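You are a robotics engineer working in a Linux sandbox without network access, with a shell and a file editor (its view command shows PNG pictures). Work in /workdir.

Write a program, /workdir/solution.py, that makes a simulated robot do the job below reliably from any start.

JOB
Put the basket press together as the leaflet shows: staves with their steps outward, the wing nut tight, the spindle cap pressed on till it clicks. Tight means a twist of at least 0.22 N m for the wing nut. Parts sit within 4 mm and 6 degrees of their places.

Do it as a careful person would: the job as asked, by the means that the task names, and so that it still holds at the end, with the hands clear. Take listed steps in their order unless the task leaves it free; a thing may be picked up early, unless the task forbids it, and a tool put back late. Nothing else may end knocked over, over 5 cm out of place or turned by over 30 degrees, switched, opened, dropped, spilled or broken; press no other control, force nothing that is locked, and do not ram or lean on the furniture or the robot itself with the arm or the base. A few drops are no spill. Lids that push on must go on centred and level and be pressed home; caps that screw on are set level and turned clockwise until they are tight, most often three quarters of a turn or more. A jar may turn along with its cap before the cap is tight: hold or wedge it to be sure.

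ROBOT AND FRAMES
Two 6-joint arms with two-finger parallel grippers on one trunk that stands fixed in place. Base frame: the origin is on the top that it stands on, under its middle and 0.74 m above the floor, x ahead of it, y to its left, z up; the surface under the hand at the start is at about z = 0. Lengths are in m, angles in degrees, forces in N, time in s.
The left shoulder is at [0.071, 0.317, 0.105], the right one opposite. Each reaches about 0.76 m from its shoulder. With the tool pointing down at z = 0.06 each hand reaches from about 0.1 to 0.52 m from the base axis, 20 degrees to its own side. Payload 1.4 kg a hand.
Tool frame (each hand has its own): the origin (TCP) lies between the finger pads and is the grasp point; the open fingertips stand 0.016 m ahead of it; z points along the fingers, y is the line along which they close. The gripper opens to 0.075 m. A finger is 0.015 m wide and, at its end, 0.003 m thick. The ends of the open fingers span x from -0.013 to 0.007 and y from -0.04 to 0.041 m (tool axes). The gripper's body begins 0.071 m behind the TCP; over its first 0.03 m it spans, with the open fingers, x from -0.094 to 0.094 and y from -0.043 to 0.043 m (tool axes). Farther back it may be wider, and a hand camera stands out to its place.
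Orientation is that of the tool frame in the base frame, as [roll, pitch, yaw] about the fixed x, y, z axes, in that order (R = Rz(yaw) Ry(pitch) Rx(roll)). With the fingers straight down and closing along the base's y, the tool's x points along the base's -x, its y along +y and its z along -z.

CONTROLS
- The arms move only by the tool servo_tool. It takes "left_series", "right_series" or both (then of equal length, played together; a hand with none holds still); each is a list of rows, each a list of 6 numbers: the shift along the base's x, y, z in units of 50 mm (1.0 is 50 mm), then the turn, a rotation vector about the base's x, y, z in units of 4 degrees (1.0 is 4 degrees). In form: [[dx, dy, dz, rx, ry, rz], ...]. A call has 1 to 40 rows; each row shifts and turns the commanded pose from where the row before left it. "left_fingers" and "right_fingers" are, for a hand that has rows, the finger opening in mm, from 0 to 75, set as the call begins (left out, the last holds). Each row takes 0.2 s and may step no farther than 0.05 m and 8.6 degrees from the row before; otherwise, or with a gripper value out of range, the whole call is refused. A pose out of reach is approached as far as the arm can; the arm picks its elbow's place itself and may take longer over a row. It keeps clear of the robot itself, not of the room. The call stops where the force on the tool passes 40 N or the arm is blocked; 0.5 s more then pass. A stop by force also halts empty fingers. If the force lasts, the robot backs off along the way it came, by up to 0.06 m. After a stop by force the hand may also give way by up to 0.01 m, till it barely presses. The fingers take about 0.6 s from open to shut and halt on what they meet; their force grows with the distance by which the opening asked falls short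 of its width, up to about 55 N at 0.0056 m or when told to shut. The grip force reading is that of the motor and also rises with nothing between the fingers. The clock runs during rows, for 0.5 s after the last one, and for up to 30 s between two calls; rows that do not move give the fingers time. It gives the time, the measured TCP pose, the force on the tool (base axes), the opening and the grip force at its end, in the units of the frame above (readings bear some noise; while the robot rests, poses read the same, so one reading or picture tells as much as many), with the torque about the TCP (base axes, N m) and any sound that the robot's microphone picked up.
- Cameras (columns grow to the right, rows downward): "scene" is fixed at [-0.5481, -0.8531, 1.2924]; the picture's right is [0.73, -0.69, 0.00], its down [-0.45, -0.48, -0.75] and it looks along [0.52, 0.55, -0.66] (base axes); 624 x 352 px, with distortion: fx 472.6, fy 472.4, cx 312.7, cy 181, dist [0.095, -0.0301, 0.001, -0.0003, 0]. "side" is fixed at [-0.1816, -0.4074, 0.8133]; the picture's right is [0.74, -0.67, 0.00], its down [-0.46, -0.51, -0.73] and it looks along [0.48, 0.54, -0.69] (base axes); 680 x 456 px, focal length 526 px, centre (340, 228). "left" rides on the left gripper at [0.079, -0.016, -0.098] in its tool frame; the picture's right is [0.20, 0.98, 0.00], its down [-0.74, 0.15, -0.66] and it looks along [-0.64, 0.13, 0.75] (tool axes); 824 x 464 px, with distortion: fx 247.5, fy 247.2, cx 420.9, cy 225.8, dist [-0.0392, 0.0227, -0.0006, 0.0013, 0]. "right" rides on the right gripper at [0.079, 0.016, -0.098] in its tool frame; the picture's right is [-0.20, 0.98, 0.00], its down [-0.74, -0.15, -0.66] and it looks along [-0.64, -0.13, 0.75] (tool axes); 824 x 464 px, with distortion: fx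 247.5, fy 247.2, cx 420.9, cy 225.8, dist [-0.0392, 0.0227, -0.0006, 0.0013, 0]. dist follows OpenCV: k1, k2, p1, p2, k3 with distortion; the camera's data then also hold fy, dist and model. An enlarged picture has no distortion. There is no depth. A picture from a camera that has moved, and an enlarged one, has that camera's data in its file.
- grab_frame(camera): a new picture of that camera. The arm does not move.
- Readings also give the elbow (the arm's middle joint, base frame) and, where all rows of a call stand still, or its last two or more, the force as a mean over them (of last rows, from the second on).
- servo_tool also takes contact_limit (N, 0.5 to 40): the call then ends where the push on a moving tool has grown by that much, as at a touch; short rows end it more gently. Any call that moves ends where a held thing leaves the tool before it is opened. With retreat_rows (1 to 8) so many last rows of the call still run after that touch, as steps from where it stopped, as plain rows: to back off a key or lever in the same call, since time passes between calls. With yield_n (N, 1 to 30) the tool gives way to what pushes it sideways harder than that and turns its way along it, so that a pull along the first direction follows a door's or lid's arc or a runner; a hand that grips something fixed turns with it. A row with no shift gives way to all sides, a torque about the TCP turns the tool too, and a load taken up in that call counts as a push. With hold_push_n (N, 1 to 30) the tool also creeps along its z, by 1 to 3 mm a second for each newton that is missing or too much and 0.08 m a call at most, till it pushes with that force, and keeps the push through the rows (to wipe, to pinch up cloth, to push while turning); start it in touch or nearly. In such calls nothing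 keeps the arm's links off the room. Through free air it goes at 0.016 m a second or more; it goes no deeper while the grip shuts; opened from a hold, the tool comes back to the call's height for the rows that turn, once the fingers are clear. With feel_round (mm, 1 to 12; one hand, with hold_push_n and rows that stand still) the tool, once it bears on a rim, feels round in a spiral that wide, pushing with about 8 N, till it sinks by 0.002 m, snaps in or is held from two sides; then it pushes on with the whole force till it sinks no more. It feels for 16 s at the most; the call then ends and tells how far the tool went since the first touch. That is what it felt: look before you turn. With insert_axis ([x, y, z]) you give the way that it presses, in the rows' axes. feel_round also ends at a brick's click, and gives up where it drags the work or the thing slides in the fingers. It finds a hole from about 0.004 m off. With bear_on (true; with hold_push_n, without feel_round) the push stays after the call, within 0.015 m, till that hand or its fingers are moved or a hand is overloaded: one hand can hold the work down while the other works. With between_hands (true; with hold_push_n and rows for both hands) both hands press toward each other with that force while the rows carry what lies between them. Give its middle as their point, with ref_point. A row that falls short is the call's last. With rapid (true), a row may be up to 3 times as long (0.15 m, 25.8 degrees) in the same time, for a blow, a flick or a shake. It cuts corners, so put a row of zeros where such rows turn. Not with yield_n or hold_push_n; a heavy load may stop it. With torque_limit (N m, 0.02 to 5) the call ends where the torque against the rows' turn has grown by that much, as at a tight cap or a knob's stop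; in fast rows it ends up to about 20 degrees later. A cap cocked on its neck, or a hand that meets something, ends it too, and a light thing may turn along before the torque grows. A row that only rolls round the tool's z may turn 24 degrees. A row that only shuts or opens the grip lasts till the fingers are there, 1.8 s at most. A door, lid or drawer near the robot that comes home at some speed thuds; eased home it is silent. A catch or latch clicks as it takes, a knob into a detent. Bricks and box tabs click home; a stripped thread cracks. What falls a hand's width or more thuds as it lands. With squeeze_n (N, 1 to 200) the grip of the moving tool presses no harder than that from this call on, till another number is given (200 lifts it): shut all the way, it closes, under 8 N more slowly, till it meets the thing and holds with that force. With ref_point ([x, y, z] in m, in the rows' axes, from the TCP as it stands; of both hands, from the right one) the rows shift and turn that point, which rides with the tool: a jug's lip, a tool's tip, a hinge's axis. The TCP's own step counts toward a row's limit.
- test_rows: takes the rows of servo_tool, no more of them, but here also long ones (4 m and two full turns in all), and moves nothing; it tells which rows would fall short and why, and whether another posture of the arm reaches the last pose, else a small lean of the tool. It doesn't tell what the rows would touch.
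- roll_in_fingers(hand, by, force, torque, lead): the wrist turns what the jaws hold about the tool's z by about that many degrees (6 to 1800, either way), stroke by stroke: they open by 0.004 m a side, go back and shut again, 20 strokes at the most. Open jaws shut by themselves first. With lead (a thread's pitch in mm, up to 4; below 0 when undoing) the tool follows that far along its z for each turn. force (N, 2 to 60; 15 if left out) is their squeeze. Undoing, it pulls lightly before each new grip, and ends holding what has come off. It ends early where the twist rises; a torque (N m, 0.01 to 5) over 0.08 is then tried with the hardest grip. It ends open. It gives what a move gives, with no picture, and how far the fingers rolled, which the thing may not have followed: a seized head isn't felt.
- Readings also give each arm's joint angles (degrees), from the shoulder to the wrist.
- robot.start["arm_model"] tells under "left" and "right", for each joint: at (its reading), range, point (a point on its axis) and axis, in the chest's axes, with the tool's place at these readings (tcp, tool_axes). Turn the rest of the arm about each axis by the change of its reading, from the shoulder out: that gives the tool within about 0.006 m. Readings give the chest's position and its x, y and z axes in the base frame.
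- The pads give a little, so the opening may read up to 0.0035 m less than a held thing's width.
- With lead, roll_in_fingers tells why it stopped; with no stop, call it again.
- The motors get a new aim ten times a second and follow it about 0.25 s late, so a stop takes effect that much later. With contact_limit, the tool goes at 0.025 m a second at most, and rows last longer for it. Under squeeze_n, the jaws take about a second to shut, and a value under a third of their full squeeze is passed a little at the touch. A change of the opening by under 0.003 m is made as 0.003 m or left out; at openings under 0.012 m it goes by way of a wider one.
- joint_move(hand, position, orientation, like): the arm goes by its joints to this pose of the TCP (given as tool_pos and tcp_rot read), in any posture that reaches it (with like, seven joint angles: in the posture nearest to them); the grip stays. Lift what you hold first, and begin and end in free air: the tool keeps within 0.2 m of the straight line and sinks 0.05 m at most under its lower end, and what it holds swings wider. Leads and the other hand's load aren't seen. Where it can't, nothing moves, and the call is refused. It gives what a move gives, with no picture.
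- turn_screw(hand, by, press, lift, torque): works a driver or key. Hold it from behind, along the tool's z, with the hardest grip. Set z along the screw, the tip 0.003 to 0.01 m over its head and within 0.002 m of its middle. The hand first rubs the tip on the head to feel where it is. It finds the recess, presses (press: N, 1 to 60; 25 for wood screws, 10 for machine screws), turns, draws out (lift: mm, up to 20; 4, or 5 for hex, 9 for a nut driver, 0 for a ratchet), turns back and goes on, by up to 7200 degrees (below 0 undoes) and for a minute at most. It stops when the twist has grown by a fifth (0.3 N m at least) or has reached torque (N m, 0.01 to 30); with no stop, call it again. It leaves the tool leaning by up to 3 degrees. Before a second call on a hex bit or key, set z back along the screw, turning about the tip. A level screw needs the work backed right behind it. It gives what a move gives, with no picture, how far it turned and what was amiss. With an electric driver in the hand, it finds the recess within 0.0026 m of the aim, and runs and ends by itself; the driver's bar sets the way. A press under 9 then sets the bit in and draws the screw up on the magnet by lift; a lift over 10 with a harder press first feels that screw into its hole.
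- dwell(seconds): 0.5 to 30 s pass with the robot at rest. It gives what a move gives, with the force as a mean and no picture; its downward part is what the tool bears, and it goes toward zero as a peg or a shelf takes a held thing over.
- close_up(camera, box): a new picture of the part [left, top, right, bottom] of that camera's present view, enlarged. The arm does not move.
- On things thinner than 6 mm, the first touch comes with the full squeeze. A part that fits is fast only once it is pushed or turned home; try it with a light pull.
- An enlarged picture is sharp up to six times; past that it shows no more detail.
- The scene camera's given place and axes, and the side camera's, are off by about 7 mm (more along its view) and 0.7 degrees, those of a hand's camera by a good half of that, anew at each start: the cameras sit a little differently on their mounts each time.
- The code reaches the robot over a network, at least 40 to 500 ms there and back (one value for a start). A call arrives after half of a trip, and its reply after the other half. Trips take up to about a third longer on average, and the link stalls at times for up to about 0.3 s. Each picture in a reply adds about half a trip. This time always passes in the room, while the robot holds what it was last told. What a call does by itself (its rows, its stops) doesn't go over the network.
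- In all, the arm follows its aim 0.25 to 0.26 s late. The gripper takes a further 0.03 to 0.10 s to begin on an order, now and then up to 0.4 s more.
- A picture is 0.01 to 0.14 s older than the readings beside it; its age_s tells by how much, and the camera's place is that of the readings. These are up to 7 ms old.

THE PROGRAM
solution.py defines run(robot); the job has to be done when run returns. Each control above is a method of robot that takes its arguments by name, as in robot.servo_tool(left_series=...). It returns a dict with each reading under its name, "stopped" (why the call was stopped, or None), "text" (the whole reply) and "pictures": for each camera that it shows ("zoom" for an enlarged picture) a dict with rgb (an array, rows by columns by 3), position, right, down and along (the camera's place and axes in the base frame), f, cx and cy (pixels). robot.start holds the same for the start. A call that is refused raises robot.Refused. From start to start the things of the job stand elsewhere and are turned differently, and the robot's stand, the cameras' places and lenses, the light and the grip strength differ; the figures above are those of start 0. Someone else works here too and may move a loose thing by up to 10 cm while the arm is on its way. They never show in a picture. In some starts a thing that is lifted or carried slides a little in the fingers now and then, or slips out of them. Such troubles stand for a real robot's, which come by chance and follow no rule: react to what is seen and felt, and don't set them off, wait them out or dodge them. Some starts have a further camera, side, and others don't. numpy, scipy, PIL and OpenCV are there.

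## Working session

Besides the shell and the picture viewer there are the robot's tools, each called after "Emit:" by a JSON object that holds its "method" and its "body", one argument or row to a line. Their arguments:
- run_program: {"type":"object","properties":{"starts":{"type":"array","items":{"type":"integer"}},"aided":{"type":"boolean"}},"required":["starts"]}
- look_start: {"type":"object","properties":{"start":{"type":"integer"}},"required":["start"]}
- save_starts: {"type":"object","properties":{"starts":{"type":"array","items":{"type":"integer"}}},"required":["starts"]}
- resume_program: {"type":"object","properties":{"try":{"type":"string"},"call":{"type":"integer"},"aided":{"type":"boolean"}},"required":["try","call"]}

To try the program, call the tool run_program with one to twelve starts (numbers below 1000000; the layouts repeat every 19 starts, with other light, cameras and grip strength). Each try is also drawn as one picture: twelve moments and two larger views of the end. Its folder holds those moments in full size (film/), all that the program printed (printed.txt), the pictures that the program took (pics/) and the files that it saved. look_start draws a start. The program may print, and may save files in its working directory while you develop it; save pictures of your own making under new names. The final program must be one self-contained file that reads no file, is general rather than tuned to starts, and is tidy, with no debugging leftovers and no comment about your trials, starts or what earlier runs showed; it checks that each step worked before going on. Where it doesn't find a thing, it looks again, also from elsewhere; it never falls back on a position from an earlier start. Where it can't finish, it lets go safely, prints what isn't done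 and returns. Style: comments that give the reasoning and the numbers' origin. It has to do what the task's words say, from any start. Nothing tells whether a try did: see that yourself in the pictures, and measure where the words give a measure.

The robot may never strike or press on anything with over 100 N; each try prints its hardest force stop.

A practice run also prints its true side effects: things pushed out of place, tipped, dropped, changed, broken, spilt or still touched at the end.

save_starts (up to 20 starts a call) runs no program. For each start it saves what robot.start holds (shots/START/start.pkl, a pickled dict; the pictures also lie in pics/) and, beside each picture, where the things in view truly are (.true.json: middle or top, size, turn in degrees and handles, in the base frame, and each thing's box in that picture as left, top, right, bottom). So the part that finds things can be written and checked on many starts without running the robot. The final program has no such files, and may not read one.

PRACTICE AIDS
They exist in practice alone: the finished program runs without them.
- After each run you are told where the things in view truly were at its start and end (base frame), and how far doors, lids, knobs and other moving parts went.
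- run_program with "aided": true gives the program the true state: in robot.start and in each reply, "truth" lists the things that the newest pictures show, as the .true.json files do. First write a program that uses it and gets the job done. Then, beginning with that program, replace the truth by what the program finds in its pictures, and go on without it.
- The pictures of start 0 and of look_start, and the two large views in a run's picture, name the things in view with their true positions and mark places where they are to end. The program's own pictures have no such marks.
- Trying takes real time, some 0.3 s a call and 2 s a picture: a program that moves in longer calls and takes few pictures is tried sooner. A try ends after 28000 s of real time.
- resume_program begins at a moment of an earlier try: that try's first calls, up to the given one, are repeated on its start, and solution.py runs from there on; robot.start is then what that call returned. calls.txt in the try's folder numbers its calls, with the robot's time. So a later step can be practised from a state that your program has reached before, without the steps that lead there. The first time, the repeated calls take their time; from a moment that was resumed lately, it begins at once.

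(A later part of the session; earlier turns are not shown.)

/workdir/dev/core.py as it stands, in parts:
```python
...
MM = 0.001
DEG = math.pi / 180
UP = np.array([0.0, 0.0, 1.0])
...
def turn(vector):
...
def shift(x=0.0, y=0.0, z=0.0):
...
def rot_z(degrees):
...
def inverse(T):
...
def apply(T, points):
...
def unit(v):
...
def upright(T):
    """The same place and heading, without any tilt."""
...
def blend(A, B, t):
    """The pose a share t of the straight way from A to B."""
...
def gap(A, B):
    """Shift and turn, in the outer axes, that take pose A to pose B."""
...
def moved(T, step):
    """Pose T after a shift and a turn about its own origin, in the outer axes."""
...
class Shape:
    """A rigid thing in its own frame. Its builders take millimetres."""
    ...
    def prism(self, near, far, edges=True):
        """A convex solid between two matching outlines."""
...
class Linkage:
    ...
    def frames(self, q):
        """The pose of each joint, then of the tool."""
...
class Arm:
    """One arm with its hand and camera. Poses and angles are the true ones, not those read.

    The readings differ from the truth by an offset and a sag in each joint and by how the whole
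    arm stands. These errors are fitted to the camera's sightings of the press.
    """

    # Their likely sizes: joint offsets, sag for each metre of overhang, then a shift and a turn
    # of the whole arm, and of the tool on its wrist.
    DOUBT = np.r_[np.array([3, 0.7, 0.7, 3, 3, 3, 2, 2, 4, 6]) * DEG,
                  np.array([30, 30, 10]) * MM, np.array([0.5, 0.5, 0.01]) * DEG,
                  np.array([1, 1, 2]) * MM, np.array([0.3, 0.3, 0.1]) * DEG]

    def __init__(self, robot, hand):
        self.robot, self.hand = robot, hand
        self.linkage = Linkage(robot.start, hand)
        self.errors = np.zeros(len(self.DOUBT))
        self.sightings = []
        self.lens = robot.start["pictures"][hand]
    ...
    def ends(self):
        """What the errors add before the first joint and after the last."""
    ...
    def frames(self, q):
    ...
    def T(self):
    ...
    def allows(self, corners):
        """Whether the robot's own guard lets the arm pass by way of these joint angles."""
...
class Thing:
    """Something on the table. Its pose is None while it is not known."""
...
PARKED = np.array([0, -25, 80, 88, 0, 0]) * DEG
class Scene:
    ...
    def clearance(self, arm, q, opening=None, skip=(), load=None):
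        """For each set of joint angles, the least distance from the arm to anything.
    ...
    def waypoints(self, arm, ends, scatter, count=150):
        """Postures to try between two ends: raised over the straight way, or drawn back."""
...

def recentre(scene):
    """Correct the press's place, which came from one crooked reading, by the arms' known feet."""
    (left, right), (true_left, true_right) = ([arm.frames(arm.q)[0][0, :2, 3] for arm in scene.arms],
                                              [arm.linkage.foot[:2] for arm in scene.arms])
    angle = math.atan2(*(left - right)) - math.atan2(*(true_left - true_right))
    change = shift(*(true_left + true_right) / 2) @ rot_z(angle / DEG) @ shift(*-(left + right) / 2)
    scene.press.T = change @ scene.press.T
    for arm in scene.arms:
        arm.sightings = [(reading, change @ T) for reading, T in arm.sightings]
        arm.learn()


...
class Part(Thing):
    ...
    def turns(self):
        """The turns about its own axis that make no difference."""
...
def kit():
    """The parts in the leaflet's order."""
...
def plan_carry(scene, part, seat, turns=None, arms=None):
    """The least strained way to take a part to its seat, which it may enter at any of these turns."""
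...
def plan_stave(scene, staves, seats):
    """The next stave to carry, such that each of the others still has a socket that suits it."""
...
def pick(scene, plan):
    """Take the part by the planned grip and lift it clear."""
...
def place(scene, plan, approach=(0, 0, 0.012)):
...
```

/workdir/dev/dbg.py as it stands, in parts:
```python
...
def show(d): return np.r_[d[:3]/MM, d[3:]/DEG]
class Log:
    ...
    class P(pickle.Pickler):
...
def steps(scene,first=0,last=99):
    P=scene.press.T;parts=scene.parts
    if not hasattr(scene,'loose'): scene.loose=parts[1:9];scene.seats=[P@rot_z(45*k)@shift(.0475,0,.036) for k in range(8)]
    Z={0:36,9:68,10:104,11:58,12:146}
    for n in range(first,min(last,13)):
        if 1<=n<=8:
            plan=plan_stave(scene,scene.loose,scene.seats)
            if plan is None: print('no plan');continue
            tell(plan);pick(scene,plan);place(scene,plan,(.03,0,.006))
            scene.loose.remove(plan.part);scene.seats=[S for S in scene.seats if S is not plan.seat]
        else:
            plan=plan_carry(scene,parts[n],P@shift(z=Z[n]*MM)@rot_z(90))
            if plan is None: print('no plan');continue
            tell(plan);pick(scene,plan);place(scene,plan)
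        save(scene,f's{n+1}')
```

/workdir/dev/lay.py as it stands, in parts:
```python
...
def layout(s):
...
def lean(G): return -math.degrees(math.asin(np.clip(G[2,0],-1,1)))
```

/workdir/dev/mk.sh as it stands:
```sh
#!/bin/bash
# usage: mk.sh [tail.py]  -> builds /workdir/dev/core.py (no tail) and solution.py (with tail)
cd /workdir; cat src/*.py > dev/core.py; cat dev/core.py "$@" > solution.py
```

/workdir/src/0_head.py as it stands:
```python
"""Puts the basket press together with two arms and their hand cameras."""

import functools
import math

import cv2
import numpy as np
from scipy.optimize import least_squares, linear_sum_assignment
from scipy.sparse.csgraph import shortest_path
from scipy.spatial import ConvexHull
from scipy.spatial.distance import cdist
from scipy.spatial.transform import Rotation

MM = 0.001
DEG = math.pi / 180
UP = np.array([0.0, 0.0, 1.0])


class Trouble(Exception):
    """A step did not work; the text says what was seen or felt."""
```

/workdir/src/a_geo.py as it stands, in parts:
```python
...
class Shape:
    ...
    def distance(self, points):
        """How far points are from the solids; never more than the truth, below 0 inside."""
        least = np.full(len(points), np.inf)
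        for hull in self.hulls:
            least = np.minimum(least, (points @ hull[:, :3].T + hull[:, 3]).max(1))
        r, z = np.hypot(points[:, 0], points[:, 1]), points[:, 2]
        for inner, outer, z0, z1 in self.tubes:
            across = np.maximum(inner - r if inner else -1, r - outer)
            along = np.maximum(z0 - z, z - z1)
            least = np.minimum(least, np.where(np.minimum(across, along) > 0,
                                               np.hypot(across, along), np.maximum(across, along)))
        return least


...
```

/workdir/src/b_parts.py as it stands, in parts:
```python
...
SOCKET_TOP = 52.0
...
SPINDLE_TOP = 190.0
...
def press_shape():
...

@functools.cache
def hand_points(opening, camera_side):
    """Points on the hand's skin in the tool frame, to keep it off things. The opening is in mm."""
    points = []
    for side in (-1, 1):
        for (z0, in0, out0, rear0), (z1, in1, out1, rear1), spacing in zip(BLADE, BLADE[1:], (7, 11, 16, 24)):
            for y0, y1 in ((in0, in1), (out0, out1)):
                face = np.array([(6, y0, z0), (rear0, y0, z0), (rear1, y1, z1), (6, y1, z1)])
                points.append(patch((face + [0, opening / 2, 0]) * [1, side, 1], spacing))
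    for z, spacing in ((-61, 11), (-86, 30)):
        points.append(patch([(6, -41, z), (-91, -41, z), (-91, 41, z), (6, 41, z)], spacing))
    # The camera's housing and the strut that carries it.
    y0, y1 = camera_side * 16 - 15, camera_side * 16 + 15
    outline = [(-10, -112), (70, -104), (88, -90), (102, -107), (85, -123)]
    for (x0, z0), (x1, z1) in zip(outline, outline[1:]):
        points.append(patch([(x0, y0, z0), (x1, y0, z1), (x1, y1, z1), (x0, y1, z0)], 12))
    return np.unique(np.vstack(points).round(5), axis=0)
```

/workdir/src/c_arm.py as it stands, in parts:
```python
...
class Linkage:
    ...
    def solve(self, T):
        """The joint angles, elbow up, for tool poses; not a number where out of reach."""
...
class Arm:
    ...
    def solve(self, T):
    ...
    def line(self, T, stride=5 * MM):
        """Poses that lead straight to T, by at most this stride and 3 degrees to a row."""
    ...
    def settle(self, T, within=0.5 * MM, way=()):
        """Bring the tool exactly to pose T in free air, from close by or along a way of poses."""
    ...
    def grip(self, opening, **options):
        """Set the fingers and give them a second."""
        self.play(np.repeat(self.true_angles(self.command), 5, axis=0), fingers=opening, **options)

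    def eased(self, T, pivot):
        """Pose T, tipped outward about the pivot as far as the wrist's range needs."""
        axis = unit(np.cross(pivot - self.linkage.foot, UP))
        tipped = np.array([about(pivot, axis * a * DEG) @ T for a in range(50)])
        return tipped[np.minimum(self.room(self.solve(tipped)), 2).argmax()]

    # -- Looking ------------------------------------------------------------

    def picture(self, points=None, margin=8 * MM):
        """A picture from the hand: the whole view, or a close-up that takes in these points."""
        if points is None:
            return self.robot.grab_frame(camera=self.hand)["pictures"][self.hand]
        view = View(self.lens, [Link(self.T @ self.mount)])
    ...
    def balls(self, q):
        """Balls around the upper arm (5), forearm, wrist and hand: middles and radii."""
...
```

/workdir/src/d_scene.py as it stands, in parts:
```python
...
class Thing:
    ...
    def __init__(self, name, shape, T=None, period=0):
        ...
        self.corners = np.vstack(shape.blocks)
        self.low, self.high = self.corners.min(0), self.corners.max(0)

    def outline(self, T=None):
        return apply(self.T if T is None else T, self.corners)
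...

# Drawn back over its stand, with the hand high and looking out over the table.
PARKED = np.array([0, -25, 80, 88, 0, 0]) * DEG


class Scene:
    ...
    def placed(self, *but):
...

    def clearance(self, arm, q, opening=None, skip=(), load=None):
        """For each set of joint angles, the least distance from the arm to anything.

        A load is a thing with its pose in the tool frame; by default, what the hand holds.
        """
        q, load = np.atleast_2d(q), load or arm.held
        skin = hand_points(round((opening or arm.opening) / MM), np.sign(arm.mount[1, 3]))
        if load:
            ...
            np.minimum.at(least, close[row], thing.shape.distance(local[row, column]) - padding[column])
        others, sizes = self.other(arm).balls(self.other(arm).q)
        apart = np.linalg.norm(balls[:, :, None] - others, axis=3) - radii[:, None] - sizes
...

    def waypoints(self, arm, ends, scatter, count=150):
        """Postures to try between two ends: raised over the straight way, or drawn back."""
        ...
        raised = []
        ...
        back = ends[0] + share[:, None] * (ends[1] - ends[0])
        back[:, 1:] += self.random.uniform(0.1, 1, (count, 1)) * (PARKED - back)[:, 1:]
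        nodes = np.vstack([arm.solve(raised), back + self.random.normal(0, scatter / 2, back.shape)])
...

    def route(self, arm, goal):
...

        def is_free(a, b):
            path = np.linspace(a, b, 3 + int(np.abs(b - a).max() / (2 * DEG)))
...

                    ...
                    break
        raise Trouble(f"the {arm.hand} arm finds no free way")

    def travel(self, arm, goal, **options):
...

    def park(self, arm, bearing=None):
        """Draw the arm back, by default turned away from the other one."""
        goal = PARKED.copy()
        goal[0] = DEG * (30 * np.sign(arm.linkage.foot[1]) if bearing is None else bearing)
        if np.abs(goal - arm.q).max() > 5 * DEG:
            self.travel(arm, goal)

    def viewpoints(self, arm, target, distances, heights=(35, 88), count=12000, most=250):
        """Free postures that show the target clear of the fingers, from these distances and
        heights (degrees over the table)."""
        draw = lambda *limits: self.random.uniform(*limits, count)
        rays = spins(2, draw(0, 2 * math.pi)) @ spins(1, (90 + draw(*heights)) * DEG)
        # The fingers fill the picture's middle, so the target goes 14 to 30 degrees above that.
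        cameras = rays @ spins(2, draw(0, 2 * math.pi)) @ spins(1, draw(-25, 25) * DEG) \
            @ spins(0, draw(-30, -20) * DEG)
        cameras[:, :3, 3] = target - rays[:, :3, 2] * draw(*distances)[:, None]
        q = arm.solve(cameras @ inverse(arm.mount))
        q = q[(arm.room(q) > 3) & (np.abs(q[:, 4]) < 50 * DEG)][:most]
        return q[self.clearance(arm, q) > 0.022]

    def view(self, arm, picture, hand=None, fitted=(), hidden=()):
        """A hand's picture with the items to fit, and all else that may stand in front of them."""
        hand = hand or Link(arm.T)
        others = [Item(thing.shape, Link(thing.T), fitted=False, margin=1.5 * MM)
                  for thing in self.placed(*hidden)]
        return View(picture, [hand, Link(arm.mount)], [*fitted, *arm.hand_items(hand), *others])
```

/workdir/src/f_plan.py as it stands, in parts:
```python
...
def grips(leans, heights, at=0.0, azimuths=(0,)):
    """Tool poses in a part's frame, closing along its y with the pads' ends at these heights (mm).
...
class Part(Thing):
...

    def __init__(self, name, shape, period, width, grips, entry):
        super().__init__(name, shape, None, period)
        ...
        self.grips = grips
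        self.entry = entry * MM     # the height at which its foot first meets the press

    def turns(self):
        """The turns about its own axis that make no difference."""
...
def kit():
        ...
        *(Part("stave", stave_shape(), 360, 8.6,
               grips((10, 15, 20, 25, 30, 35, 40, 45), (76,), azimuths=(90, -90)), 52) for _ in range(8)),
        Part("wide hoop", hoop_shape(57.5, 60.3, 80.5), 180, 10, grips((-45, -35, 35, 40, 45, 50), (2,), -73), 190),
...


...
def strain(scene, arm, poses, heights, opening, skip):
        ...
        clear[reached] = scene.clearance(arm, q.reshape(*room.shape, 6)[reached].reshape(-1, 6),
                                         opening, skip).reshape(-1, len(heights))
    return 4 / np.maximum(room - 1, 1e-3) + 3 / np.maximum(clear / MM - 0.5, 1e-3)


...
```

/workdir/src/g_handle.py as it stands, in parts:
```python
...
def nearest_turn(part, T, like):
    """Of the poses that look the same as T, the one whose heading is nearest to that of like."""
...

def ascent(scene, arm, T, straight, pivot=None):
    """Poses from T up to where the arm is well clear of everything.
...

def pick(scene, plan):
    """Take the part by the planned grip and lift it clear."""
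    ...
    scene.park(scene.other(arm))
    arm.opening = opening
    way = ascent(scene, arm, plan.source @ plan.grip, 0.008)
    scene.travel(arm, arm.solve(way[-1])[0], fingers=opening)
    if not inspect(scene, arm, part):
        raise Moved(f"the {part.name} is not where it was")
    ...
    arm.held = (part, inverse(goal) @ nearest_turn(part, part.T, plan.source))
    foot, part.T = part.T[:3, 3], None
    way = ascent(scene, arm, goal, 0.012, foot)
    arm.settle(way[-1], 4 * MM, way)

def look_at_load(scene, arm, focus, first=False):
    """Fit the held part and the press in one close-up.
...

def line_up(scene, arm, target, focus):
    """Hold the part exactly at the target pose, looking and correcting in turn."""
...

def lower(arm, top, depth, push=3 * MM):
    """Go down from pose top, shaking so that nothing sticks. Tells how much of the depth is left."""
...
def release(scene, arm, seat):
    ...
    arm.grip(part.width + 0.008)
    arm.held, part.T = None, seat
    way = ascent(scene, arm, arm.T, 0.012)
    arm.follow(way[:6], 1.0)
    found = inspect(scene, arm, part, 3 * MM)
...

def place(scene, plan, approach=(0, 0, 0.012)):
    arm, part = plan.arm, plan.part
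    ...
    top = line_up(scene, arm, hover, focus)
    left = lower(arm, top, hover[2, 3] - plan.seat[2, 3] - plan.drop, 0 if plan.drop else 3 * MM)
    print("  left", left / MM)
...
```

```bash
cd /workdir; python - <<'EOF'
p='src/c_arm.py';s=open(p).read()
s=s.replace("np.array([3, 0.7, 0.7, 3, 3, 3, 2, 2, 4, 6])","np.array([0.7, 0.7, 0.7, 3, 3, 3, 2, 2, 4, 6])").replace("np.array([0.5, 0.5, 0.01]) * DEG","np.array([0.5, 0.5, 5]) * DEG")
open(p,'w').write(s)
p='src/e_find.py';s=open(p).read()
i=s.index('def recentre');j=s.index('    scene.press.T = change @')
s=s[:i]+'''def recentre(scene):
    """Correct the press's place, which came from one crooked reading, by where the arms stand."""
    change = inverse(upright(blend(*(arm.ends()[0] for arm in scene.arms), 0.5)))
    change[2, 3] = 0
'''+s[j:]
open(p,'w').write(s)
EOF
cat > dev/fake.py <<'EOF'
from lay import *
import core
class FakeRobot:
    class Refused(Exception): pass
    def __init__(s,sc):
        s.sc=sc;s.T={a.hand:a.linkage.frames(a.reading[None])[-1][0] for a in sc.arms};s.w={'left':.075,'right':.075};s.rows=0;s.width=0;s.worst=1
    def test_rows(s,**k): return {'text':'ok'}
    def servo_tool(s,**k):
        r={'stopped':None,'text':''}
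        for h in s.T:
            for row in k.get(h+'_series',[]):
                assert np.linalg.norm(row[:3])<=1.0001 and np.linalg.norm(row[3:])*4<=8.6,row
                s.T[h]=moved(s.T[h],np.array(row)*([.05]*3+[4*DEG]*3));s.rows+=1
            if h+'_fingers' in k: s.w[h]=max(k[h+'_fingers']*MM,s.width-MM)
            r[h+'_tool_pos']=s.T[h][:3,3];r[h+'_tcp_rot']=Rotation.from_matrix(s.T[h][:3,:3]).as_euler('xyz',degrees=True)
            r[h+'_gripper_width']=s.w[h];r[h+'_force']=r[h+'_ft_torque']=[0,0,0]
        return r
def setup(s,seed=0):
    sc,parts=layout(s);rg=np.random.default_rng(seed*100+s)
    if seed:
        for a in sc.arms: a.errors[3:6]=rg.uniform(-5,5,3)*DEG;a.errors[6:10]=rg.uniform(0,3,4)*DEG
    sc.parts=parts;sc.robot=FakeRobot(sc)
    for a in sc.arms: a.robot=sc.robot
    wall=Shape();wall.prism(*([(0,y,0),(96,y,265),(190,y,0)] for y in(-350,200)));sc.things.append(Thing('leaflet',wall,shift(.55,.15)))
    core.inspect=lambda *a,**k:True
    core.look_at_load=lambda *a,**k:np.eye(4)
    core.print=lambda *a,**k:None
    core.show=show
    return sc
EOF
cat > dev/p3.py <<'EOF'
from fake import *
seed=int(sys.argv[1])
for s in map(int,sys.argv[2:]):
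    sc=setup(s,seed);P=sc.press.T;parts=sc.parts;loose=parts[1:9];seats=[P@rot_z(45*k)@shift(.0475,0,.036) for k in range(8)]
    Z={0:36,9:68,10:104,11:58,12:146,13:166,14:174};out=f'{s}: ';t0=time.time()
    for n in range(15):
        try:
            st='plan'
            plan=plan_stave(sc,loose,seats) if 1<=n<=8 else plan_carry(sc,parts[n],P@shift(z=Z[n]*MM)@rot_z(90),parts[0].turns() if n==13 else None)
            if plan is None: out+=f'[{n} noplan] ';continue
            sc.robot.width=plan.part.width;st='pick';pick(sc,plan);st='place';place(sc,plan,*([(.03,0,.006)] if 1<=n<=8 else []))
            out+=f'{plan.arm.hand[0]}{lean(plan.grip):.0f} '
        except Trouble as e:
            a=plan.arm;out+=f'[{n} {st} {str(e)[-12:]} c{sc.clearance(a,a.q)[0]/MM:.0f}] ';a.held=None;plan.part.T=plan.seat;a.reading=a.command=PARKED+[.5*np.sign(a.linkage.foot[1]),0,0,0,0,0];sc.robot.T[a.hand]=a.linkage.frames(a.reading[None])[-1][0]
        if 1<=n<=8: loose.remove(plan.part);seats=[S for S in seats if S is not plan.seat]
    print(out,f'{time.time()-t0:.0f}s rows',sc.robot.rows,flush=True)
EOF
dev/mk.sh; cd dev; (python p3.py 0 0 1 2 > /tmp/a.txt 2>&1 &  python p3.py 0 5 7 8 > /tmp/b.txt 2>&1; wait); cat /tmp/a.txt /tmp/b.txt
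```

```text
0: l-34 l30 l25 l25 l25 l40 l30 l25 l30 [9 noplan] [10 noplan] l65 l35 l45 [14 noplan]  52s rows 2280
1: l-34 l45 l40 l25 l25 l25 l25 l25 l30 [9 noplan] [10 noplan] l65 l35 l25 [14 noplan]  41s rows 2297
2: l50 l35 l30 l35 l45 [5 place  no free way c30] l25 l30 l20 [9 noplan] [10 noplan] l55 l35 l25 [14 noplan]  77s rows 2144
5: l-34 l35 l40 l25 l40 l25 l25 l25 l30 [9 noplan] [10 noplan] l65 l45 l35 [14 noplan]  55s rows 2285
7: l-38 [1 place  no free way c26] l35 l35 l45 l25 l25 l25 l30 [9 noplan] [10 noplan] l55 l-35 [13 pick  no free way c28] [14 noplan]  67s rows 2025
8: l-38 l45 l40 l25 l25 l25 l25 l25 l30 [9 noplan] [10 noplan] l55 l35 l-35 [14 noplan]  43s rows 2254
```

```bash
cd /workdir; python - <<'EOF'
p='src/c_arm.py';s=open(p).read()
i=s.index('    def eased(self');j=s.index('    # -- Looking')
s=s[:i]+'''    def eased(self, poses, pivot):
        """These tool poses, each tipped outward as far as the wrist's range needs.

        The pivot is a point in the tool frame.
        """
        points = poses[:, :3, :3] @ pivot + poses[:, :3, 3]
        axes = unit(np.cross(points - self.linkage.foot, UP))
        poses, tipped = poses.copy(), poses.copy()
        room = self.room(self.solve(poses))
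        for angle in np.arange(1.5, 45, 1.5) * DEG:
            tipped[:, :3, :3] = Rotation.from_rotvec(axes * 1.5 * DEG).as_matrix() @ tipped[:, :3, :3]
            tipped[:, :3, 3] = points - tipped[:, :3, :3] @ pivot
            now = self.room(self.solve(tipped))
            better = (room < 2) & (now > room)
            poses[better], room[better] = tipped[better], now[better]
        return poses

'''.replace("for angle in np.arange(1.5, 45, 1.5) * DEG:","for _ in range(30):")+s[j:]
open(p,'w').write(s)

p='src/d_scene.py';s=open(p).read()
s=s.replace('''    def clearance(self, arm, q, opening=None, skip=(), load=None):
        """For each set of joint angles, the least distance from the arm to anything.

        A load is a thing with its pose in the tool frame; by default, what the hand holds.
        """
        q, load = np.atleast_2d(q), load or arm.held
''','''    def clearance(self, arm, q, opening=None, skip=(), planning=False):
        """For each set of joint angles, the least distance from the arm and its load to anything.

        For planning, the hand counts as empty and the other arm as parked.
        """
        q, load, other = np.atleast_2d(q), None if planning else arm.held, self.other(arm)
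''')
s=s.replace("others, sizes = self.other(arm).balls(self.other(arm).q)","others, sizes = other.balls(parked(other) if planning else other.q)")
s=s.replace('''# Drawn back over its stand, with the hand high and looking out over the table.
PARKED = np.array([0, -25, 80, 88, 0, 0]) * DEG
''','''def parked(arm, bearing=None):
    """Drawn back over its stand with the hand high, by default turned away from the other arm."""
    return np.array([30 * np.sign(arm.linkage.foot[1]) if bearing is None else bearing, -25, 80, 88, 0, 0]) * DEG
''').replace("(PARKED - back)","(parked(arm) - back)")
i=s.index('    def park(self');j=s.index('    def viewpoints')
s=s[:i]+'''    def park(self, arm, bearing=None):
        if np.abs(parked(arm, bearing) - arm.q).max() > 5 * DEG:
            self.travel(arm, parked(arm, bearing))

    def way_out(self, arm, T, straight=0.0, opening=None):
        """Poses from T that go straight up so far, and then by the best slant into the open.

        On the slant the hand may tip about its load's foot, to keep within its range.
        """
        way = [shift(z=h) @ T for h in np.linspace(0, straight, 1 + math.ceil(straight / (4 * MM)))]
        slants = [UP] + [(math.cos(a), math.sin(a), z) for a in np.arange(12) * 30 * DEG for z in (0.15, 1, 2.5)]
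        reaches = np.arange(20) * 6 * MM
        rays = np.tile(way[-1], (len(slants), len(reaches), 1, 1))
        rays[..., :3, 3] += unit(slants)[:, None] * reaches[:, None]
        rays = arm.eased(rays.reshape(-1, 4, 4), arm.held[1][:3, 3] if arm.held else np.zeros(3))
        q = arm.solve(rays)
        clear, reached = np.full(len(q), -1.0), arm.room(q) > 0
        clear[reached] = self.clearance(arm, q[reached], opening)
        clear = clear.reshape(len(slants), -1)
        # The best slant ends in the open, is short, and nowhere comes closer than at its start.
        worth = np.minimum(clear, 0.024) + 4 * np.minimum.accumulate(clear, 1) - 0.05 * reaches
        worth[0] += 0.001
        best, count = np.unravel_index(worth.argmax(), worth.shape)
        return way + list(rays.reshape(*clear.shape, 4, 4)[best, 1:count + 1])

'''+s[j:]
open(p,'w').write(s)

p='src/f_plan.py';s=open(p).read()
s=s.replace("opening, skip).reshape(-1, len(heights))","opening, skip, True).reshape(-1, len(heights))")
open(p,'w').write(s)

p='src/g_handle.py';s=open(p).read()
i=s.index('def ascent(');j=s.index('def pick(')
s=s[:i]+s[j:]
s=s.replace('''    arm.opening = opening
    way = ascent(scene, arm, plan.source @ plan.grip, 0.008)
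    scene.travel(arm, arm.solve(way[-1])[0], fingers=opening)
''','''    if abs(arm.opening - opening) > 3 * MM:
        arm.grip(opening)
    way = scene.way_out(arm, plan.source @ plan.grip, 0.008)
    scene.travel(arm, arm.solve(way[-1])[0])
''')
s=s.replace('''    foot, part.T = part.T[:3, 3], None
    way = ascent(scene, arm, goal, 0.012, foot)
''','''    part.T = None
    way = scene.way_out(arm, goal, 0.016)
''')
s=s.replace("way = ascent(scene, arm, arm.T, 0.012)","way = scene.way_out(arm, arm.T, 0.016)")
i=s.index('def line_up(');j=s.index('def lower(')
s=s[:i]+'''def line_up(scene, arm, target, within):
    """Carry the part to the target pose and hold it there, looking and correcting in turn."""
    part = arm.held[0]
    focus = [apply(target, (x, y, -0.025)) for x in (-0.02, 0.02) for y in (-0.02, 0.02)]
    way = scene.way_out(arm, target @ inverse(arm.held[1]))
    scene.travel(arm, arm.solve(way[-1])[0])
    for attempt in range(5):
        change = look_at_load(scene, arm, focus, attempt == 0)
        now = inverse(change) @ arm.T @ arm.held[1]
        goal = change @ nearest_turn(part, target, now) @ inverse(arm.held[1])
        error = gap(now, nearest_turn(part, target, now))
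        print("  error", show(error))
        if np.linalg.norm(error[:2]) < within and abs(error[2]) < 2.5 * MM and np.linalg.norm(error[3:]) < DEG:
            break
        way = scene.way_out(arm, goal)[::-1] if attempt == 0 else [goal]
        arm.settle(goal, 0.4 * MM, arm.line(way[0]) + way[1:])
    return goal


'''+s[j:]
i=s.index('def place(');j=s.index('    left = lower(')
s=s[:i]+'''def place(scene, plan):
    arm, part = plan.arm, plan.part
    hover = shift(z=part.entry + 4 * MM - plan.seat[2, 3]) @ plan.seat
    top = line_up(scene, arm, hover, part.play)
'''+s[j:]
open(p,'w').write(s)
p='src/f_plan.py';s=open(p).read()
s=s.replace("width, grips, entry):","width, grips, entry=SPINDLE_TOP, play=1.2):").replace("first meets the press\n","first meets the press\n        self.play = play * MM       # how far off it may be lined up there\n")
s=s.replace(", 190)",")").replace("azimuths=(90, -90)), 52)","azimuths=(90, -90)), SOCKET_TOP, 0.6)").replace("grips(steep, (4,)))","grips(steep, (4,)), play=0.5)")
open(p,'w').write(s)
EOF
sed -i 's/,\*(\[(.03,0,.006)\] if 1<=n<=8 else \[\]))/)/; s/PARKED+\[.5\*np.sign(a.linkage.foot\[1\]),0,0,0,0,0\]/parked(a)/; s/^        if 1<=n<=8: loose/        if n==13: parts[13].T=shift(z=-.01)@parts[13].T\n&/' dev/p3.py; sed -i 's/place(scene,plan,(.03,0,.006))/place(scene,plan)/' dev/dbg.py
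dev/mk.sh; cd dev; (python p3.py 0 0 1 2 > /tmp/a.txt 2>&1 &  python p3.py 0 5 7 8 > /tmp/b.txt 2>&1; wait); cat /tmp/a.txt /tmp/b.txt
```

```text
0: l-34 l30 l25 l25 l25 [5 place  no free way c26] l30 l25 l30 r45 r45 r55 l35 l45 l45  148s rows 2678
1: l-34 l45 l40 l25 l25 l25 [6 place  no free way c26] l25 l30 r40 r45 r55 r45 l25 l35  153s rows 2687
2: l50 l35 l30 l35 l45 [5 place  no free way c26] l25 l30 l20 r40 r45 r55 r45 l25 l45  157s rows 2648
5: l-34 l35 l40 l25 l40 l25 l25 l25 l30 r40 r45 r55 r45 l35 l45  141s rows 2763
7: l-38 [1 pick  no free way c23] l35 l35 l45 l25 l25 l25 l30 r40 r35 l55 r45 l-35 l45  173s rows 2672
8: l-38 l45 l40 l25 l25 l25 l25 l25 l30 r40 r45 r55 r45 l-35 l45  153s rows 2791
```

```bash
cd /workdir; python - <<'EOF'
p='src/b_parts.py';s=open(p).read()
s=s.replace('''@functools.cache
def hand_points(opening, camera_side):
    """Points on the hand's skin in the tool frame, to keep it off things. The opening is in mm."""''','''def bunches(points, size=24):
    """Points split into close-lying bunches of equal size."""
    if len(points) <= size:
        return [np.resize(points, (size, 3))]
    points = points[np.argsort(points[:, np.ptp(points, axis=0).argmax()])]
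    return bunches(points[:len(points) // 2], size) + bunches(points[len(points) // 2:], size)


@functools.cache
def hand_skin(opening, camera_side):
    """Bunches of points on the hand, in the tool frame, to keep it off things. The opening is in mm."""''').replace("    return np.unique(np.vstack(points).round(5), axis=0)","    return np.array(bunches(np.unique(np.vstack(points).round(5), axis=0)))")
open(p,'w').write(s)
p='src/d_scene.py';s=open(p).read()
s=s.replace('''        self.low, self.high = self.corners.min(0), self.corners.max(0)
''','''        self.low, self.high = self.corners.min(0), self.corners.max(0)
        self.skin = np.array(bunches(np.vstack([shape.points[::4], self.corners])))
''')
i=s.index('        skin = hand_points(');j=s.index('        others, sizes =')
s=s[:i]+'''        skin = hand_skin(round((opening or arm.opening) / MM), np.sign(arm.mount[1, 3]))
        # The fingertips are meant to come close to the table.
        tips = (np.linalg.norm(skin[..., ::2], axis=2) < 0.02) * 0.008
        if load:
            skin = np.vstack([skin, apply(load[1], load[0].skin)])
            tips = np.vstack([tips, np.zeros(load[0].skin.shape[:2])])
        tool, (balls, radii) = arm.frames(q)[-1], arm.balls(q)
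        heights = tool[:, 2, :3] @ skin.reshape(-1, 3).T + tool[:, 2, 3:] + tips.ravel()
        least = np.minimum(heights.min(1), (balls[:, 3:13, 2] - radii[3:13]).min(1))
        least = np.minimum(least - self.floor, self.PLENTY)
        # Balls around the bunches tell which of them need a closer look.
        middles = skin.mean(1)
        padding = np.r_[np.linalg.norm(skin - middles[:, None], axis=2).max(1), radii[3:13]]
        middles = np.concatenate([middles @ tool[:, :3, :3].transpose(0, 2, 1) + tool[:, None, :3, 3],
                                  balls[:, 3:13]], axis=1)
        for thing in self.placed(*skip):
            to_thing = inverse(thing.T)
            local = apply(to_thing, middles)
            row, k = np.nonzero(np.maximum(thing.low - local, local - thing.high).max(2) - padding < least[:, None])
            if len(row):
                bound = thing.shape.distance(local[row, k]) - padding[k]
                np.minimum.at(least, row, bound + np.where(k < len(skin), 2 * padding[k], 0))
                close = (bound < least[row]) & (k < len(skin))
                T = to_thing @ tool[row[close]]
                points = skin[k[close]] @ T[:, :3, :3].transpose(0, 2, 1) + T[:, None, :3, 3]
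                np.minimum.at(least, row[close], thing.shape.distance(points.reshape(-1, 3)).reshape(-1, 24).min(1))
'''+s[j:]
s=s.replace("for a in np.arange(12) * 30 * DEG for z in (0.15, 1, 2.5)]","for a in np.arange(12) * 30 * DEG for z in (0.2, 1.5)]").replace("np.arange(20) * 6 * MM","np.arange(16) * 7 * MM")
open(p,'w').write(s)
p='src/a_geo.py';s=open(p).read()
s=s.replace('''            least = np.minimum(least, (points @ hull[:, :3].T + hull[:, 3]).max(1))''','''            least = np.minimum(least, (hull[:, :3] @ points.T + hull[:, 3:]).max(0))''')
open(p,'w').write(s)
p='src/c_arm.py';s=open(p).read()
s=s.replace('''        for _ in range(30):
            tipped''','''        for _ in range(30):
            if room.min() >= 2:
                break
            tipped''')
open(p,'w').write(s)
EOF
dev/mk.sh; cd dev; python -m cProfile -s tottime p3.py 0 1 | head -22
```

```text
1: l-34 l45 l40 l25 l25 l25 [6 place  no free way c30] l25 l30 r40 r45 r55 r45 l25 l35  24s rows 2664
         8884025 function calls (8863986 primitive calls) in 24.930 seconds

   Ordered by: internal time

   ncalls  tottime  percall  cumtime  percall filename:lineno(function)
   227706    5.533    0.000    5.533    0.000 {method 'reduce' of 'numpy.ufunc' objects}
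    17570    3.788    0.000    4.428    0.000 core.py:225(distance)
     1865    3.294    0.002   18.606    0.010 core.py:1075(clearance)
    39075    1.128    0.000    1.137    0.000 core.py:63(apply)
    74579    0.653    0.000    1.046    0.000 _index_tricks_impl.py:344(__getitem__)
     3956    0.534    0.000    0.538    0.000 core.py:3521(__setmask__)
     9592    0.526    0.000    1.809    0.000 core.py:755(frames)
    59003    0.490    0.000    1.053    0.000 core.py:712(spins)
   240669    0.417    0.000    0.574    0.000 _twodim_base_impl.py:176(eye)
       33    0.361    0.011   15.037    0.456 core.py:1129(route)
     9814    0.351    0.000    0.624    0.000 numeric.py:2373(isclose)
     3730    0.336    0.000    2.294    0.001 core.py:1007(balls)
    17605    0.293    0.000    0.909    0.000 numeric.py:1556(cross)
     1978    0.267    0.000    1.764    0.001 _validation.py:12(validate_graph)
    37575    0.258    0.000    0.258    0.000 {method 'nonzero' of 'numpy.ndarray' objects}
    29042    0.236    0.000    0.236    0.000 {Rodrigues}
```

```bash
cd /workdir/dev; cat > p4.py <<'EOF'
from fake import *
_r=Scene.route
def route(s,arm,goal):
    try: return _r(s,arm,goal)
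    except Trouble:
        ends=np.array([arm.q,goal]);print('FAIL',(ends/DEG).round(),s.clearance(arm,ends)/MM,arm.room(ends),arm.frames(ends)[-1][:,:3,3])
        for sc in(.1,.3):
            n=s.waypoints(arm,ends,sc);print(len(n),[sum((s.clearance(arm,np.linspace(e,x,20))>=min(.018,s.clearance(arm,e)[0]-.003)).all() for x in n) for e in ends])
        raise
Scene.route=route
exec(open('p3.py').read().split('\n',1)[1])
EOF
(python p4.py 0 0 1 > /tmp/a.txt 2>&1 &  python p4.py 0 2 7 > /tmp/b.txt 2>&1; wait); cat /tmp/a.txt /tmp/b.txt
```

```text
FAIL [[ -7.  28.  55.  95. -40. -87.]
 [-32. -17. 102.  56.   8.  10.]] [30. 25.] [ 6.56 45.51] [[0.46 0.32 0.14]
 [0.31 0.12 0.17]]
205 [np.int64(26), np.int64(59)]
190 [np.int64(31), np.int64(48)]
0: l-34 l30 l25 l25 l25 [5 place  no free way c30] l30 l25 l30 r45 r45 r55 l35 l45 l45  37s rows 2655
FAIL [[ 39.  13.  72.  76. -17. -42.]
 [-21.  23.  49.  98.  23.  67.]] [30.  26.8] [25.54  3.62] [[0.34 0.56 0.14]
 [0.41 0.13 0.18]]
213 [np.int64(116), np.int64(19)]
216 [np.int64(107), np.int64(40)]
1: l-34 l45 l40 l25 l25 l25 [6 place  no free way c30] l25 l30 r40 r45 r55 r45 l25 l35  37s rows 2661
FAIL [[  1.  28.  52.  98. -25. -88.]
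 [-30.  -6.  83.  90.  21.  58.]] [29.88 26.8 ] [ 3.56 11.88] [[0.46 0.34 0.14]
 [0.28 0.14 0.18]]
206 [np.int64(39), np.int64(50)]
181 [np.int64(36), np.int64(48)]
FAIL [[ 10.  30.  48.  97. -25. -78.]
 [-38.  -1.  81.  75.   3.   7.]] [30.   23.71] [ 4.68 26.38] [[0.46 0.4  0.14]
 [0.31 0.1  0.18]]
212 [np.int64(122), np.int64(45)]
186 [np.int64(92), np.int64(42)]
2: l50 l35 l30 l35 l45 [5 place  no free way c30] [6 place  no free way c30] l30 l20 r40 r45 r55 r45 l25 l45  48s rows 2525
FAIL [[-60.   5. 108.  68. -38.  90.]
 [ -7.   3.  85.  96. -35. -97.]] [22.03 24.  ] [28.06  6.04] [[0.32 0.13 0.09]
 [0.34 0.33 0.14]]
177 [np.int64(48), np.int64(36)]
149 [np.int64(53), np.int64(36)]
FAIL [[ -6.  18.  67.  98. -35. -96.]
 [-33. -13.  96.  62.   7.  10.]] [30. 25.] [ 3.79 39.55] [[0.41 0.33 0.14]
 [0.31 0.12 0.17]]
183 [np.int64(19), np.int64(82)]
173 [np.int64(23), np.int64(62)]
7: l-38 [1 pick  no free way c22] [2 place  no free way c30] l25 l35 l45 l25 l25 l30 r40 r35 l55 r45 l-35 l45  39s rows 2568
```

```bash
cd /workdir; python - <<'EOF'
p='src/d_scene.py';s=open(p).read()
i=s.index('        def is_free(a, b):');j=s.index('        raise Trouble(f"the {arm.hand} arm finds no free way")')
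s=s[:i]+'''        def free(legs):
            paths = [np.linspace(a, b, 4 + int(np.abs(b - a).max() / (2.5 * DEG))) for a, b in legs]
            if not paths:
                return np.zeros(0, bool)
            q = np.vstack(paths)
            # Underway the arm strays by up to a centimetre; near either end it goes slowly.
            needed = np.minimum((at_ends - 3 * MM + 0.03 * cdist(q, ends)).min(1), 0.018)
            firsts = np.cumsum([0] + [len(path) for path in paths[:-1]])
            return np.logical_and.reduceat(self.clearance(arm, q) >= needed, firsts)

        if free([ends])[0] and arm.allows(ends[1:]):
            return ends[1:]
        for scatter, count in ((0.1, 25), (0.15, 60), (0.25, 120), (0.4, 200)):
            nodes = self.waypoints(arm, ends, scatter, count)
            early = nodes[free([(ends[0], node) for node in nodes])]
            late = nodes[free([(node, ends[1]) for node in nodes])]
            lengths = cdist(early, ends[:1]) + cdist(early, late) + cdist(ends[1:], late)
            legs = [(early[k // len(late)], late[k % len(late)]) for k in np.argsort(lengths, None)[:count]]
            legs += [(node, node) for node in early if (node == late).all(1).any()]
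            for leg in [leg for leg, good in zip(legs, free(legs)) if good][:3]:
                if arm.allows(np.vstack([leg, goal])):
                    return np.vstack([leg, goal])
'''+s[j:]
s=s.replace("scatter, count=150):","scatter, count):")
open(p,'w').write(s)
p='src/0_head.py';s=open(p).read();s=s.replace("from scipy.sparse.csgraph import shortest_path\n","");open(p,'w').write(s)
EOF
sed -i 's/s.waypoints(arm,ends,sc)/s.waypoints(arm,ends,sc,100)/' dev/p4.py; dev/mk.sh; cd dev; (python p4.py 0 0 1 5 6 8 10 > /tmp/a.txt 2>&1 &  python p4.py 0 2 7 12 14 15 18 > /tmp/b.txt 2>&1; wait); cat /tmp/a.txt /tmp/b.txt
```

```text
0: l-34 l30 l25 l25 l25 l40 l30 l25 l30 r45 r45 r55 l35 l45 l45  38s rows 2761
1: l-34 l45 l40 l25 l25 l25 l25 l25 l30 r40 r45 r55 r45 l25 l35  38s rows 2800
5: l-34 l35 l40 l25 l40 l25 l25 l30 l25 r40 r45 r55 r45 l35 l45  39s rows 2759
6: l-34 l35 l25 l25 l25 l40 l30 l25 l30 r40 r45 r55 l45 l25 l45  36s rows 2781
8: l-38 l45 l40 l25 l25 l25 l25 l25 l30 r40 r45 r55 r45 l-35 l45  35s rows 2770
10: l-34 l45 l45 l30 l45 l40 l25 l20 l25 r40 r40 l55 l-35 l25 l35  37s rows 2792
2: l50 l35 l30 l35 l45 l25 l25 l30 l20 r40 r45 r55 r45 l25 l45  43s rows 2757
7: l-38 l35 l35 l25 l35 l45 l25 l25 l30 r40 r35 l55 r45 l-35 l45  44s rows 2847
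12: [0 pick ong its path c0] l40 l25 l40 l25 l25 l25 l20 l30 r40 r45 r55 r45 l35 l45  34s rows 2493
14: l-34 l45 l40 l25 l25 l25 l25 l25 l30 r40 r45 l55 l45 l-35 l45  36s rows 2789
15: l-34 l40 l25 l25 l40 l35 l25 l20 l30 r40 r45 r55 r45 l45 l45  36s rows 2815
18: l-34 l40 l35 l25 l25 l25 l45 l30 l20 r40 r45 r55 l45 l35 l35  34s rows 2765
```

```bash
cd /workdir; cat >> dev/dbg.py <<'EOF'
def refresh(scene):
    for t in scene.things:
        if not isinstance(t,Part): t.__init__(t.name,press_shape() if t.name=='press' else t.shape,t.T,t.period)
    for p,n in zip(scene.parts,kit()):
        T=p.T;p.__dict__.update(n.__dict__);p.T=T
def resume(robot,path):
    global LOG
    LOG=robot=Log(robot,int(path.split('_')[-1][:-4]));scene=load('/workdir/runs/'+path,robot);refresh(scene);return scene
EOF
cat > dev/e11.py <<'EOF'
def run(robot):
    scene=resume(robot,'014_start0/state_s1_123.pkl')
    try: steps(scene,1,3)
    except Trouble: pass
    print('\n'*2000)
EOF
dev/mk.sh dev/dbg.py dev/e11.py
```

```text
(no output)
```

Emit:
{"method": "resume_program", "body": {
  "try": "014_start0",
  "call": 123
}}

```text
start 0: the program ran to its end; ended at 553 s after 90 calls; force stops 0; side effects: none; picture: runs/015_start0/film.png
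truly, at the start (base frame, m): drain plate middle [0.245, -0.156, 0.011], turned -74.0 degrees; beech stave middle [0.415, 0.46, 0.053], turned 80.0 degrees; beech stave middle [0.405, 0.399, 0.053], turned 80.0 degrees; beech stave middle [0.394, 0.337, 0.053], turned 80.0 degrees; beech stave middle [0.384, 0.276, 0.053], turned 80.0 degrees; beech stave middle [0.491, 0.447, 0.053], turned -100.0 degrees; beech stave middle [0.48, 0.386, 0.053], turned -100.0 degrees; beech stave middle [0.47, 0.325, 0.053], turned -100.0 degrees; beech stave middle [0.46, 0.264, 0.053], turned -100.0 degrees; wide hoop middle [0.225, 0.007, 0.007], turned -78.0 degrees; narrow hoop middle [0.404, -0.023, 0.007], turned -82.0 degrees; press plate middle [0.478, -0.221, 0.044], turned -120.0 degrees; thrust collar middle [0.322, 0.299, 0.005], turned -67.0 degrees; wing nut middle [0.24, 0.42, 0.013], turned -96.0 degrees; spindle cap middle [0.337, 0.44, 0.011], turned -69.0 degrees; tea light middle [0.41, -0.59, 0.028], turned 114.0 degrees
truly, at the end (base frame, m): drain plate middle [0.35, 0.15, 0.047], turned 89.0 degrees; beech stave middle [0.415, 0.46, 0.053], turned 80.0 degrees; beech stave middle [0.405, 0.399, 0.053], turned 80.0 degrees; beech stave middle [0.383, 0.15, 0.094], turned -90.0 degrees; beech stave middle [0.384, 0.276, 0.053], turned 80.0 degrees; beech stave middle [0.491, 0.447, 0.053], turned -100.0 degrees; beech stave middle [0.48, 0.386, 0.053], turned -100.0 degrees; beech stave middle [0.356, 0.036, 0.069], turned 114.0 degrees; beech stave middle [0.46, 0.264, 0.053], turned -100.0 degrees; wide hoop middle [0.225, 0.007, 0.007], turned -78.0 degrees; narrow hoop middle [0.404, -0.023, 0.007], turned -82.0 degrees; press plate middle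 [0.478, -0.221, 0.044], turned -120.0 degrees; thrust collar middle [0.322, 0.299, 0.005], turned -67.0 degrees; wing nut middle [0.24, 0.42, 0.013], turned -96.0 degrees; spindle cap middle [0.337, 0.44, 0.011], turned -69.0 degrees; basket press leaflet middle [0.634, 0.117, 0.133], turned -94.0 degrees
.57 -1.5  -0.08  0.15 -0.94 -0.09]
  look [0.56, 0.37] hand [ 1.13  0.19 -1.43 -0.8  -0.81 -0.05] load [ 0.02  0.2  -0.08 -0.    0.01 -0.14] [0.12 0.33 0.25]
  error [-0.39 -0.06 -0.13 -0.15  1.04 -0.64]
  look [0.53, 0.62] hand [-0.29  1.02  0.03 -0.15  0.12  0.22] load [ 0.02 -0.17  0.01 -0.1  -0.03  0.07] [0.12 0.33 0.26]
  error [-0.24 -1.02 -0.42  0.4  -0.97  0.31]
  down 12.0 [ 3.3  -2.67  7.97 -0.9  -1.43  0.56] [-0.4 -0.6  4. ]
  left 15.967294595907475
  placed stave None
saved s3 213
```

```bash
cd /workdir; grep -v '^$' runs/015_start0/printed.txt;  python dev/mont.py pics/m.png 3 0.75 0 $(ls runs/015_start0/v*.jpg | head -9)
```

```text
[123 0s] plan stave left lean 45 strain 0.9 drop 0 yaws 167 -3
  gripped stave 7.2 [-1.75 -0.43 -0.36  0.1   0.32  0.1 ]
  look [0.62, 0.6] hand [-0.82  1.37 -2.46 -0.47  0.31 -0.14] load [-2.4  -0.45 -0.32  1.44  0.6  -0.19] [0.1  0.42 0.29]
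  error [  5.31  -6.31 -23.32  -2.41  -1.16  -0.73]
  look [0.61, 0.33] hand [-0.39  0.71  2.19  0.1  -0.47 -0.46] load [ 0.08 -1.65  0.49 -2.96 -0.29 -0.04] [0.1  0.39 0.38]
  error [ 3.7   6.82  2.03  3.62 -0.52  0.22]
  look [0.63, 0.59] hand [-1.21  1.17 -2.07 -0.37  0.17 -0.05] load [-0.01 -0.18 -0.16  0.01  0.02 -0.04] [0.1  0.38 0.34]
  error [-1.9  -3.13 -2.29 -0.6   0.58 -0.06]
  look [0.64, 0.32] hand [-0.18  1.4   0.78  0.23 -0.26 -0.41] load [-0.02  0.08  0.11 -0.07  0.   -0.  ] [0.09 0.37 0.31]
  error [ 0.43  1.65  1.72  0.45 -0.56  0.26]
  look [0.64, 0.3] hand [-0.14  1.31  1.64  0.3  -0.43 -0.57] load [ 0.04 -0.15 -0.13  0.05 -0.01 -0.02] [0.09 0.37 0.33]
  error [ 0.08  0.66  2.03  0.09 -0.21 -0.02]
  down 12.0 [ 0.18 -0.62  5.75 -0.23 -0.59  0.2 ] [-0.9 -0.1  0.9]
  down 23.0 [-0.07 -1.09 16.37 -1.06 -1.63  0.22] [-2.8  1.   4.4]
  left 13.371636866032924
  placed stave [ 3.02  0.06  0.36 -0.77 -4.35  3.5 ]
saved s2 170
[170 430s] plan stave left lean 45 strain 1.0 drop 0 yaws -13 -93
  gripped stave 7.2 [ 0.4   0.18 -0.65 -0.11  0.01 -0.01]
  look [0.54, 0.63] hand [-0.07  0.39 -0.55 -0.05  0.05  0.26] load [-1.1   2.15 -0.76 -0.18 -1.02  0.54] [0.12 0.32 0.26]
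  error [ -0.86  -2.89 -29.44   1.43   0.31  -0.54]
  look [0.55, 0.48] hand [ 0.88  0.61 -0.3  -0.57 -0.72  0.28] load [-0.04  0.03 -0.11 -0.23  0.01 -0.19] [0.12 0.33 0.26]
  error [-0.75 -0.67  1.09 -0.38  0.44 -0.11]
  look [0.55, 0.62] hand [-0.43  0.87 -0.07 -0.19  0.09  0.22] load [-0.   -0.11  0.04 -0.05 -0.02  0.11] [0.12 0.34 0.26]
  error [ 0.57 -1.5  -0.08  0.15 -0.94 -0.09]
  look [0.56, 0.37] hand [ 1.13  0.19 -1.43 -0.8  -0.81 -0.05] load [ 0.02  0.2  -0.08 -0.    0.01 -0.14] [0.12 0.33 0.25]
  error [-0.39 -0.06 -0.13 -0.15  1.04 -0.64]
  look [0.53, 0.62] hand [-0.29  1.02  0.03 -0.15  0.12  0.22] load [ 0.02 -0.17  0.01 -0.1  -0.03  0.07] [0.12 0.33 0.26]
  error [-0.24 -1.02 -0.42  0.4  -0.97  0.31]
  down 12.0 [ 3.3  -2.67  7.97 -0.9  -1.43  0.56] [-0.4 -0.6  4. ]
  left 15.967294595907475
  placed stave None
saved s3 213
```

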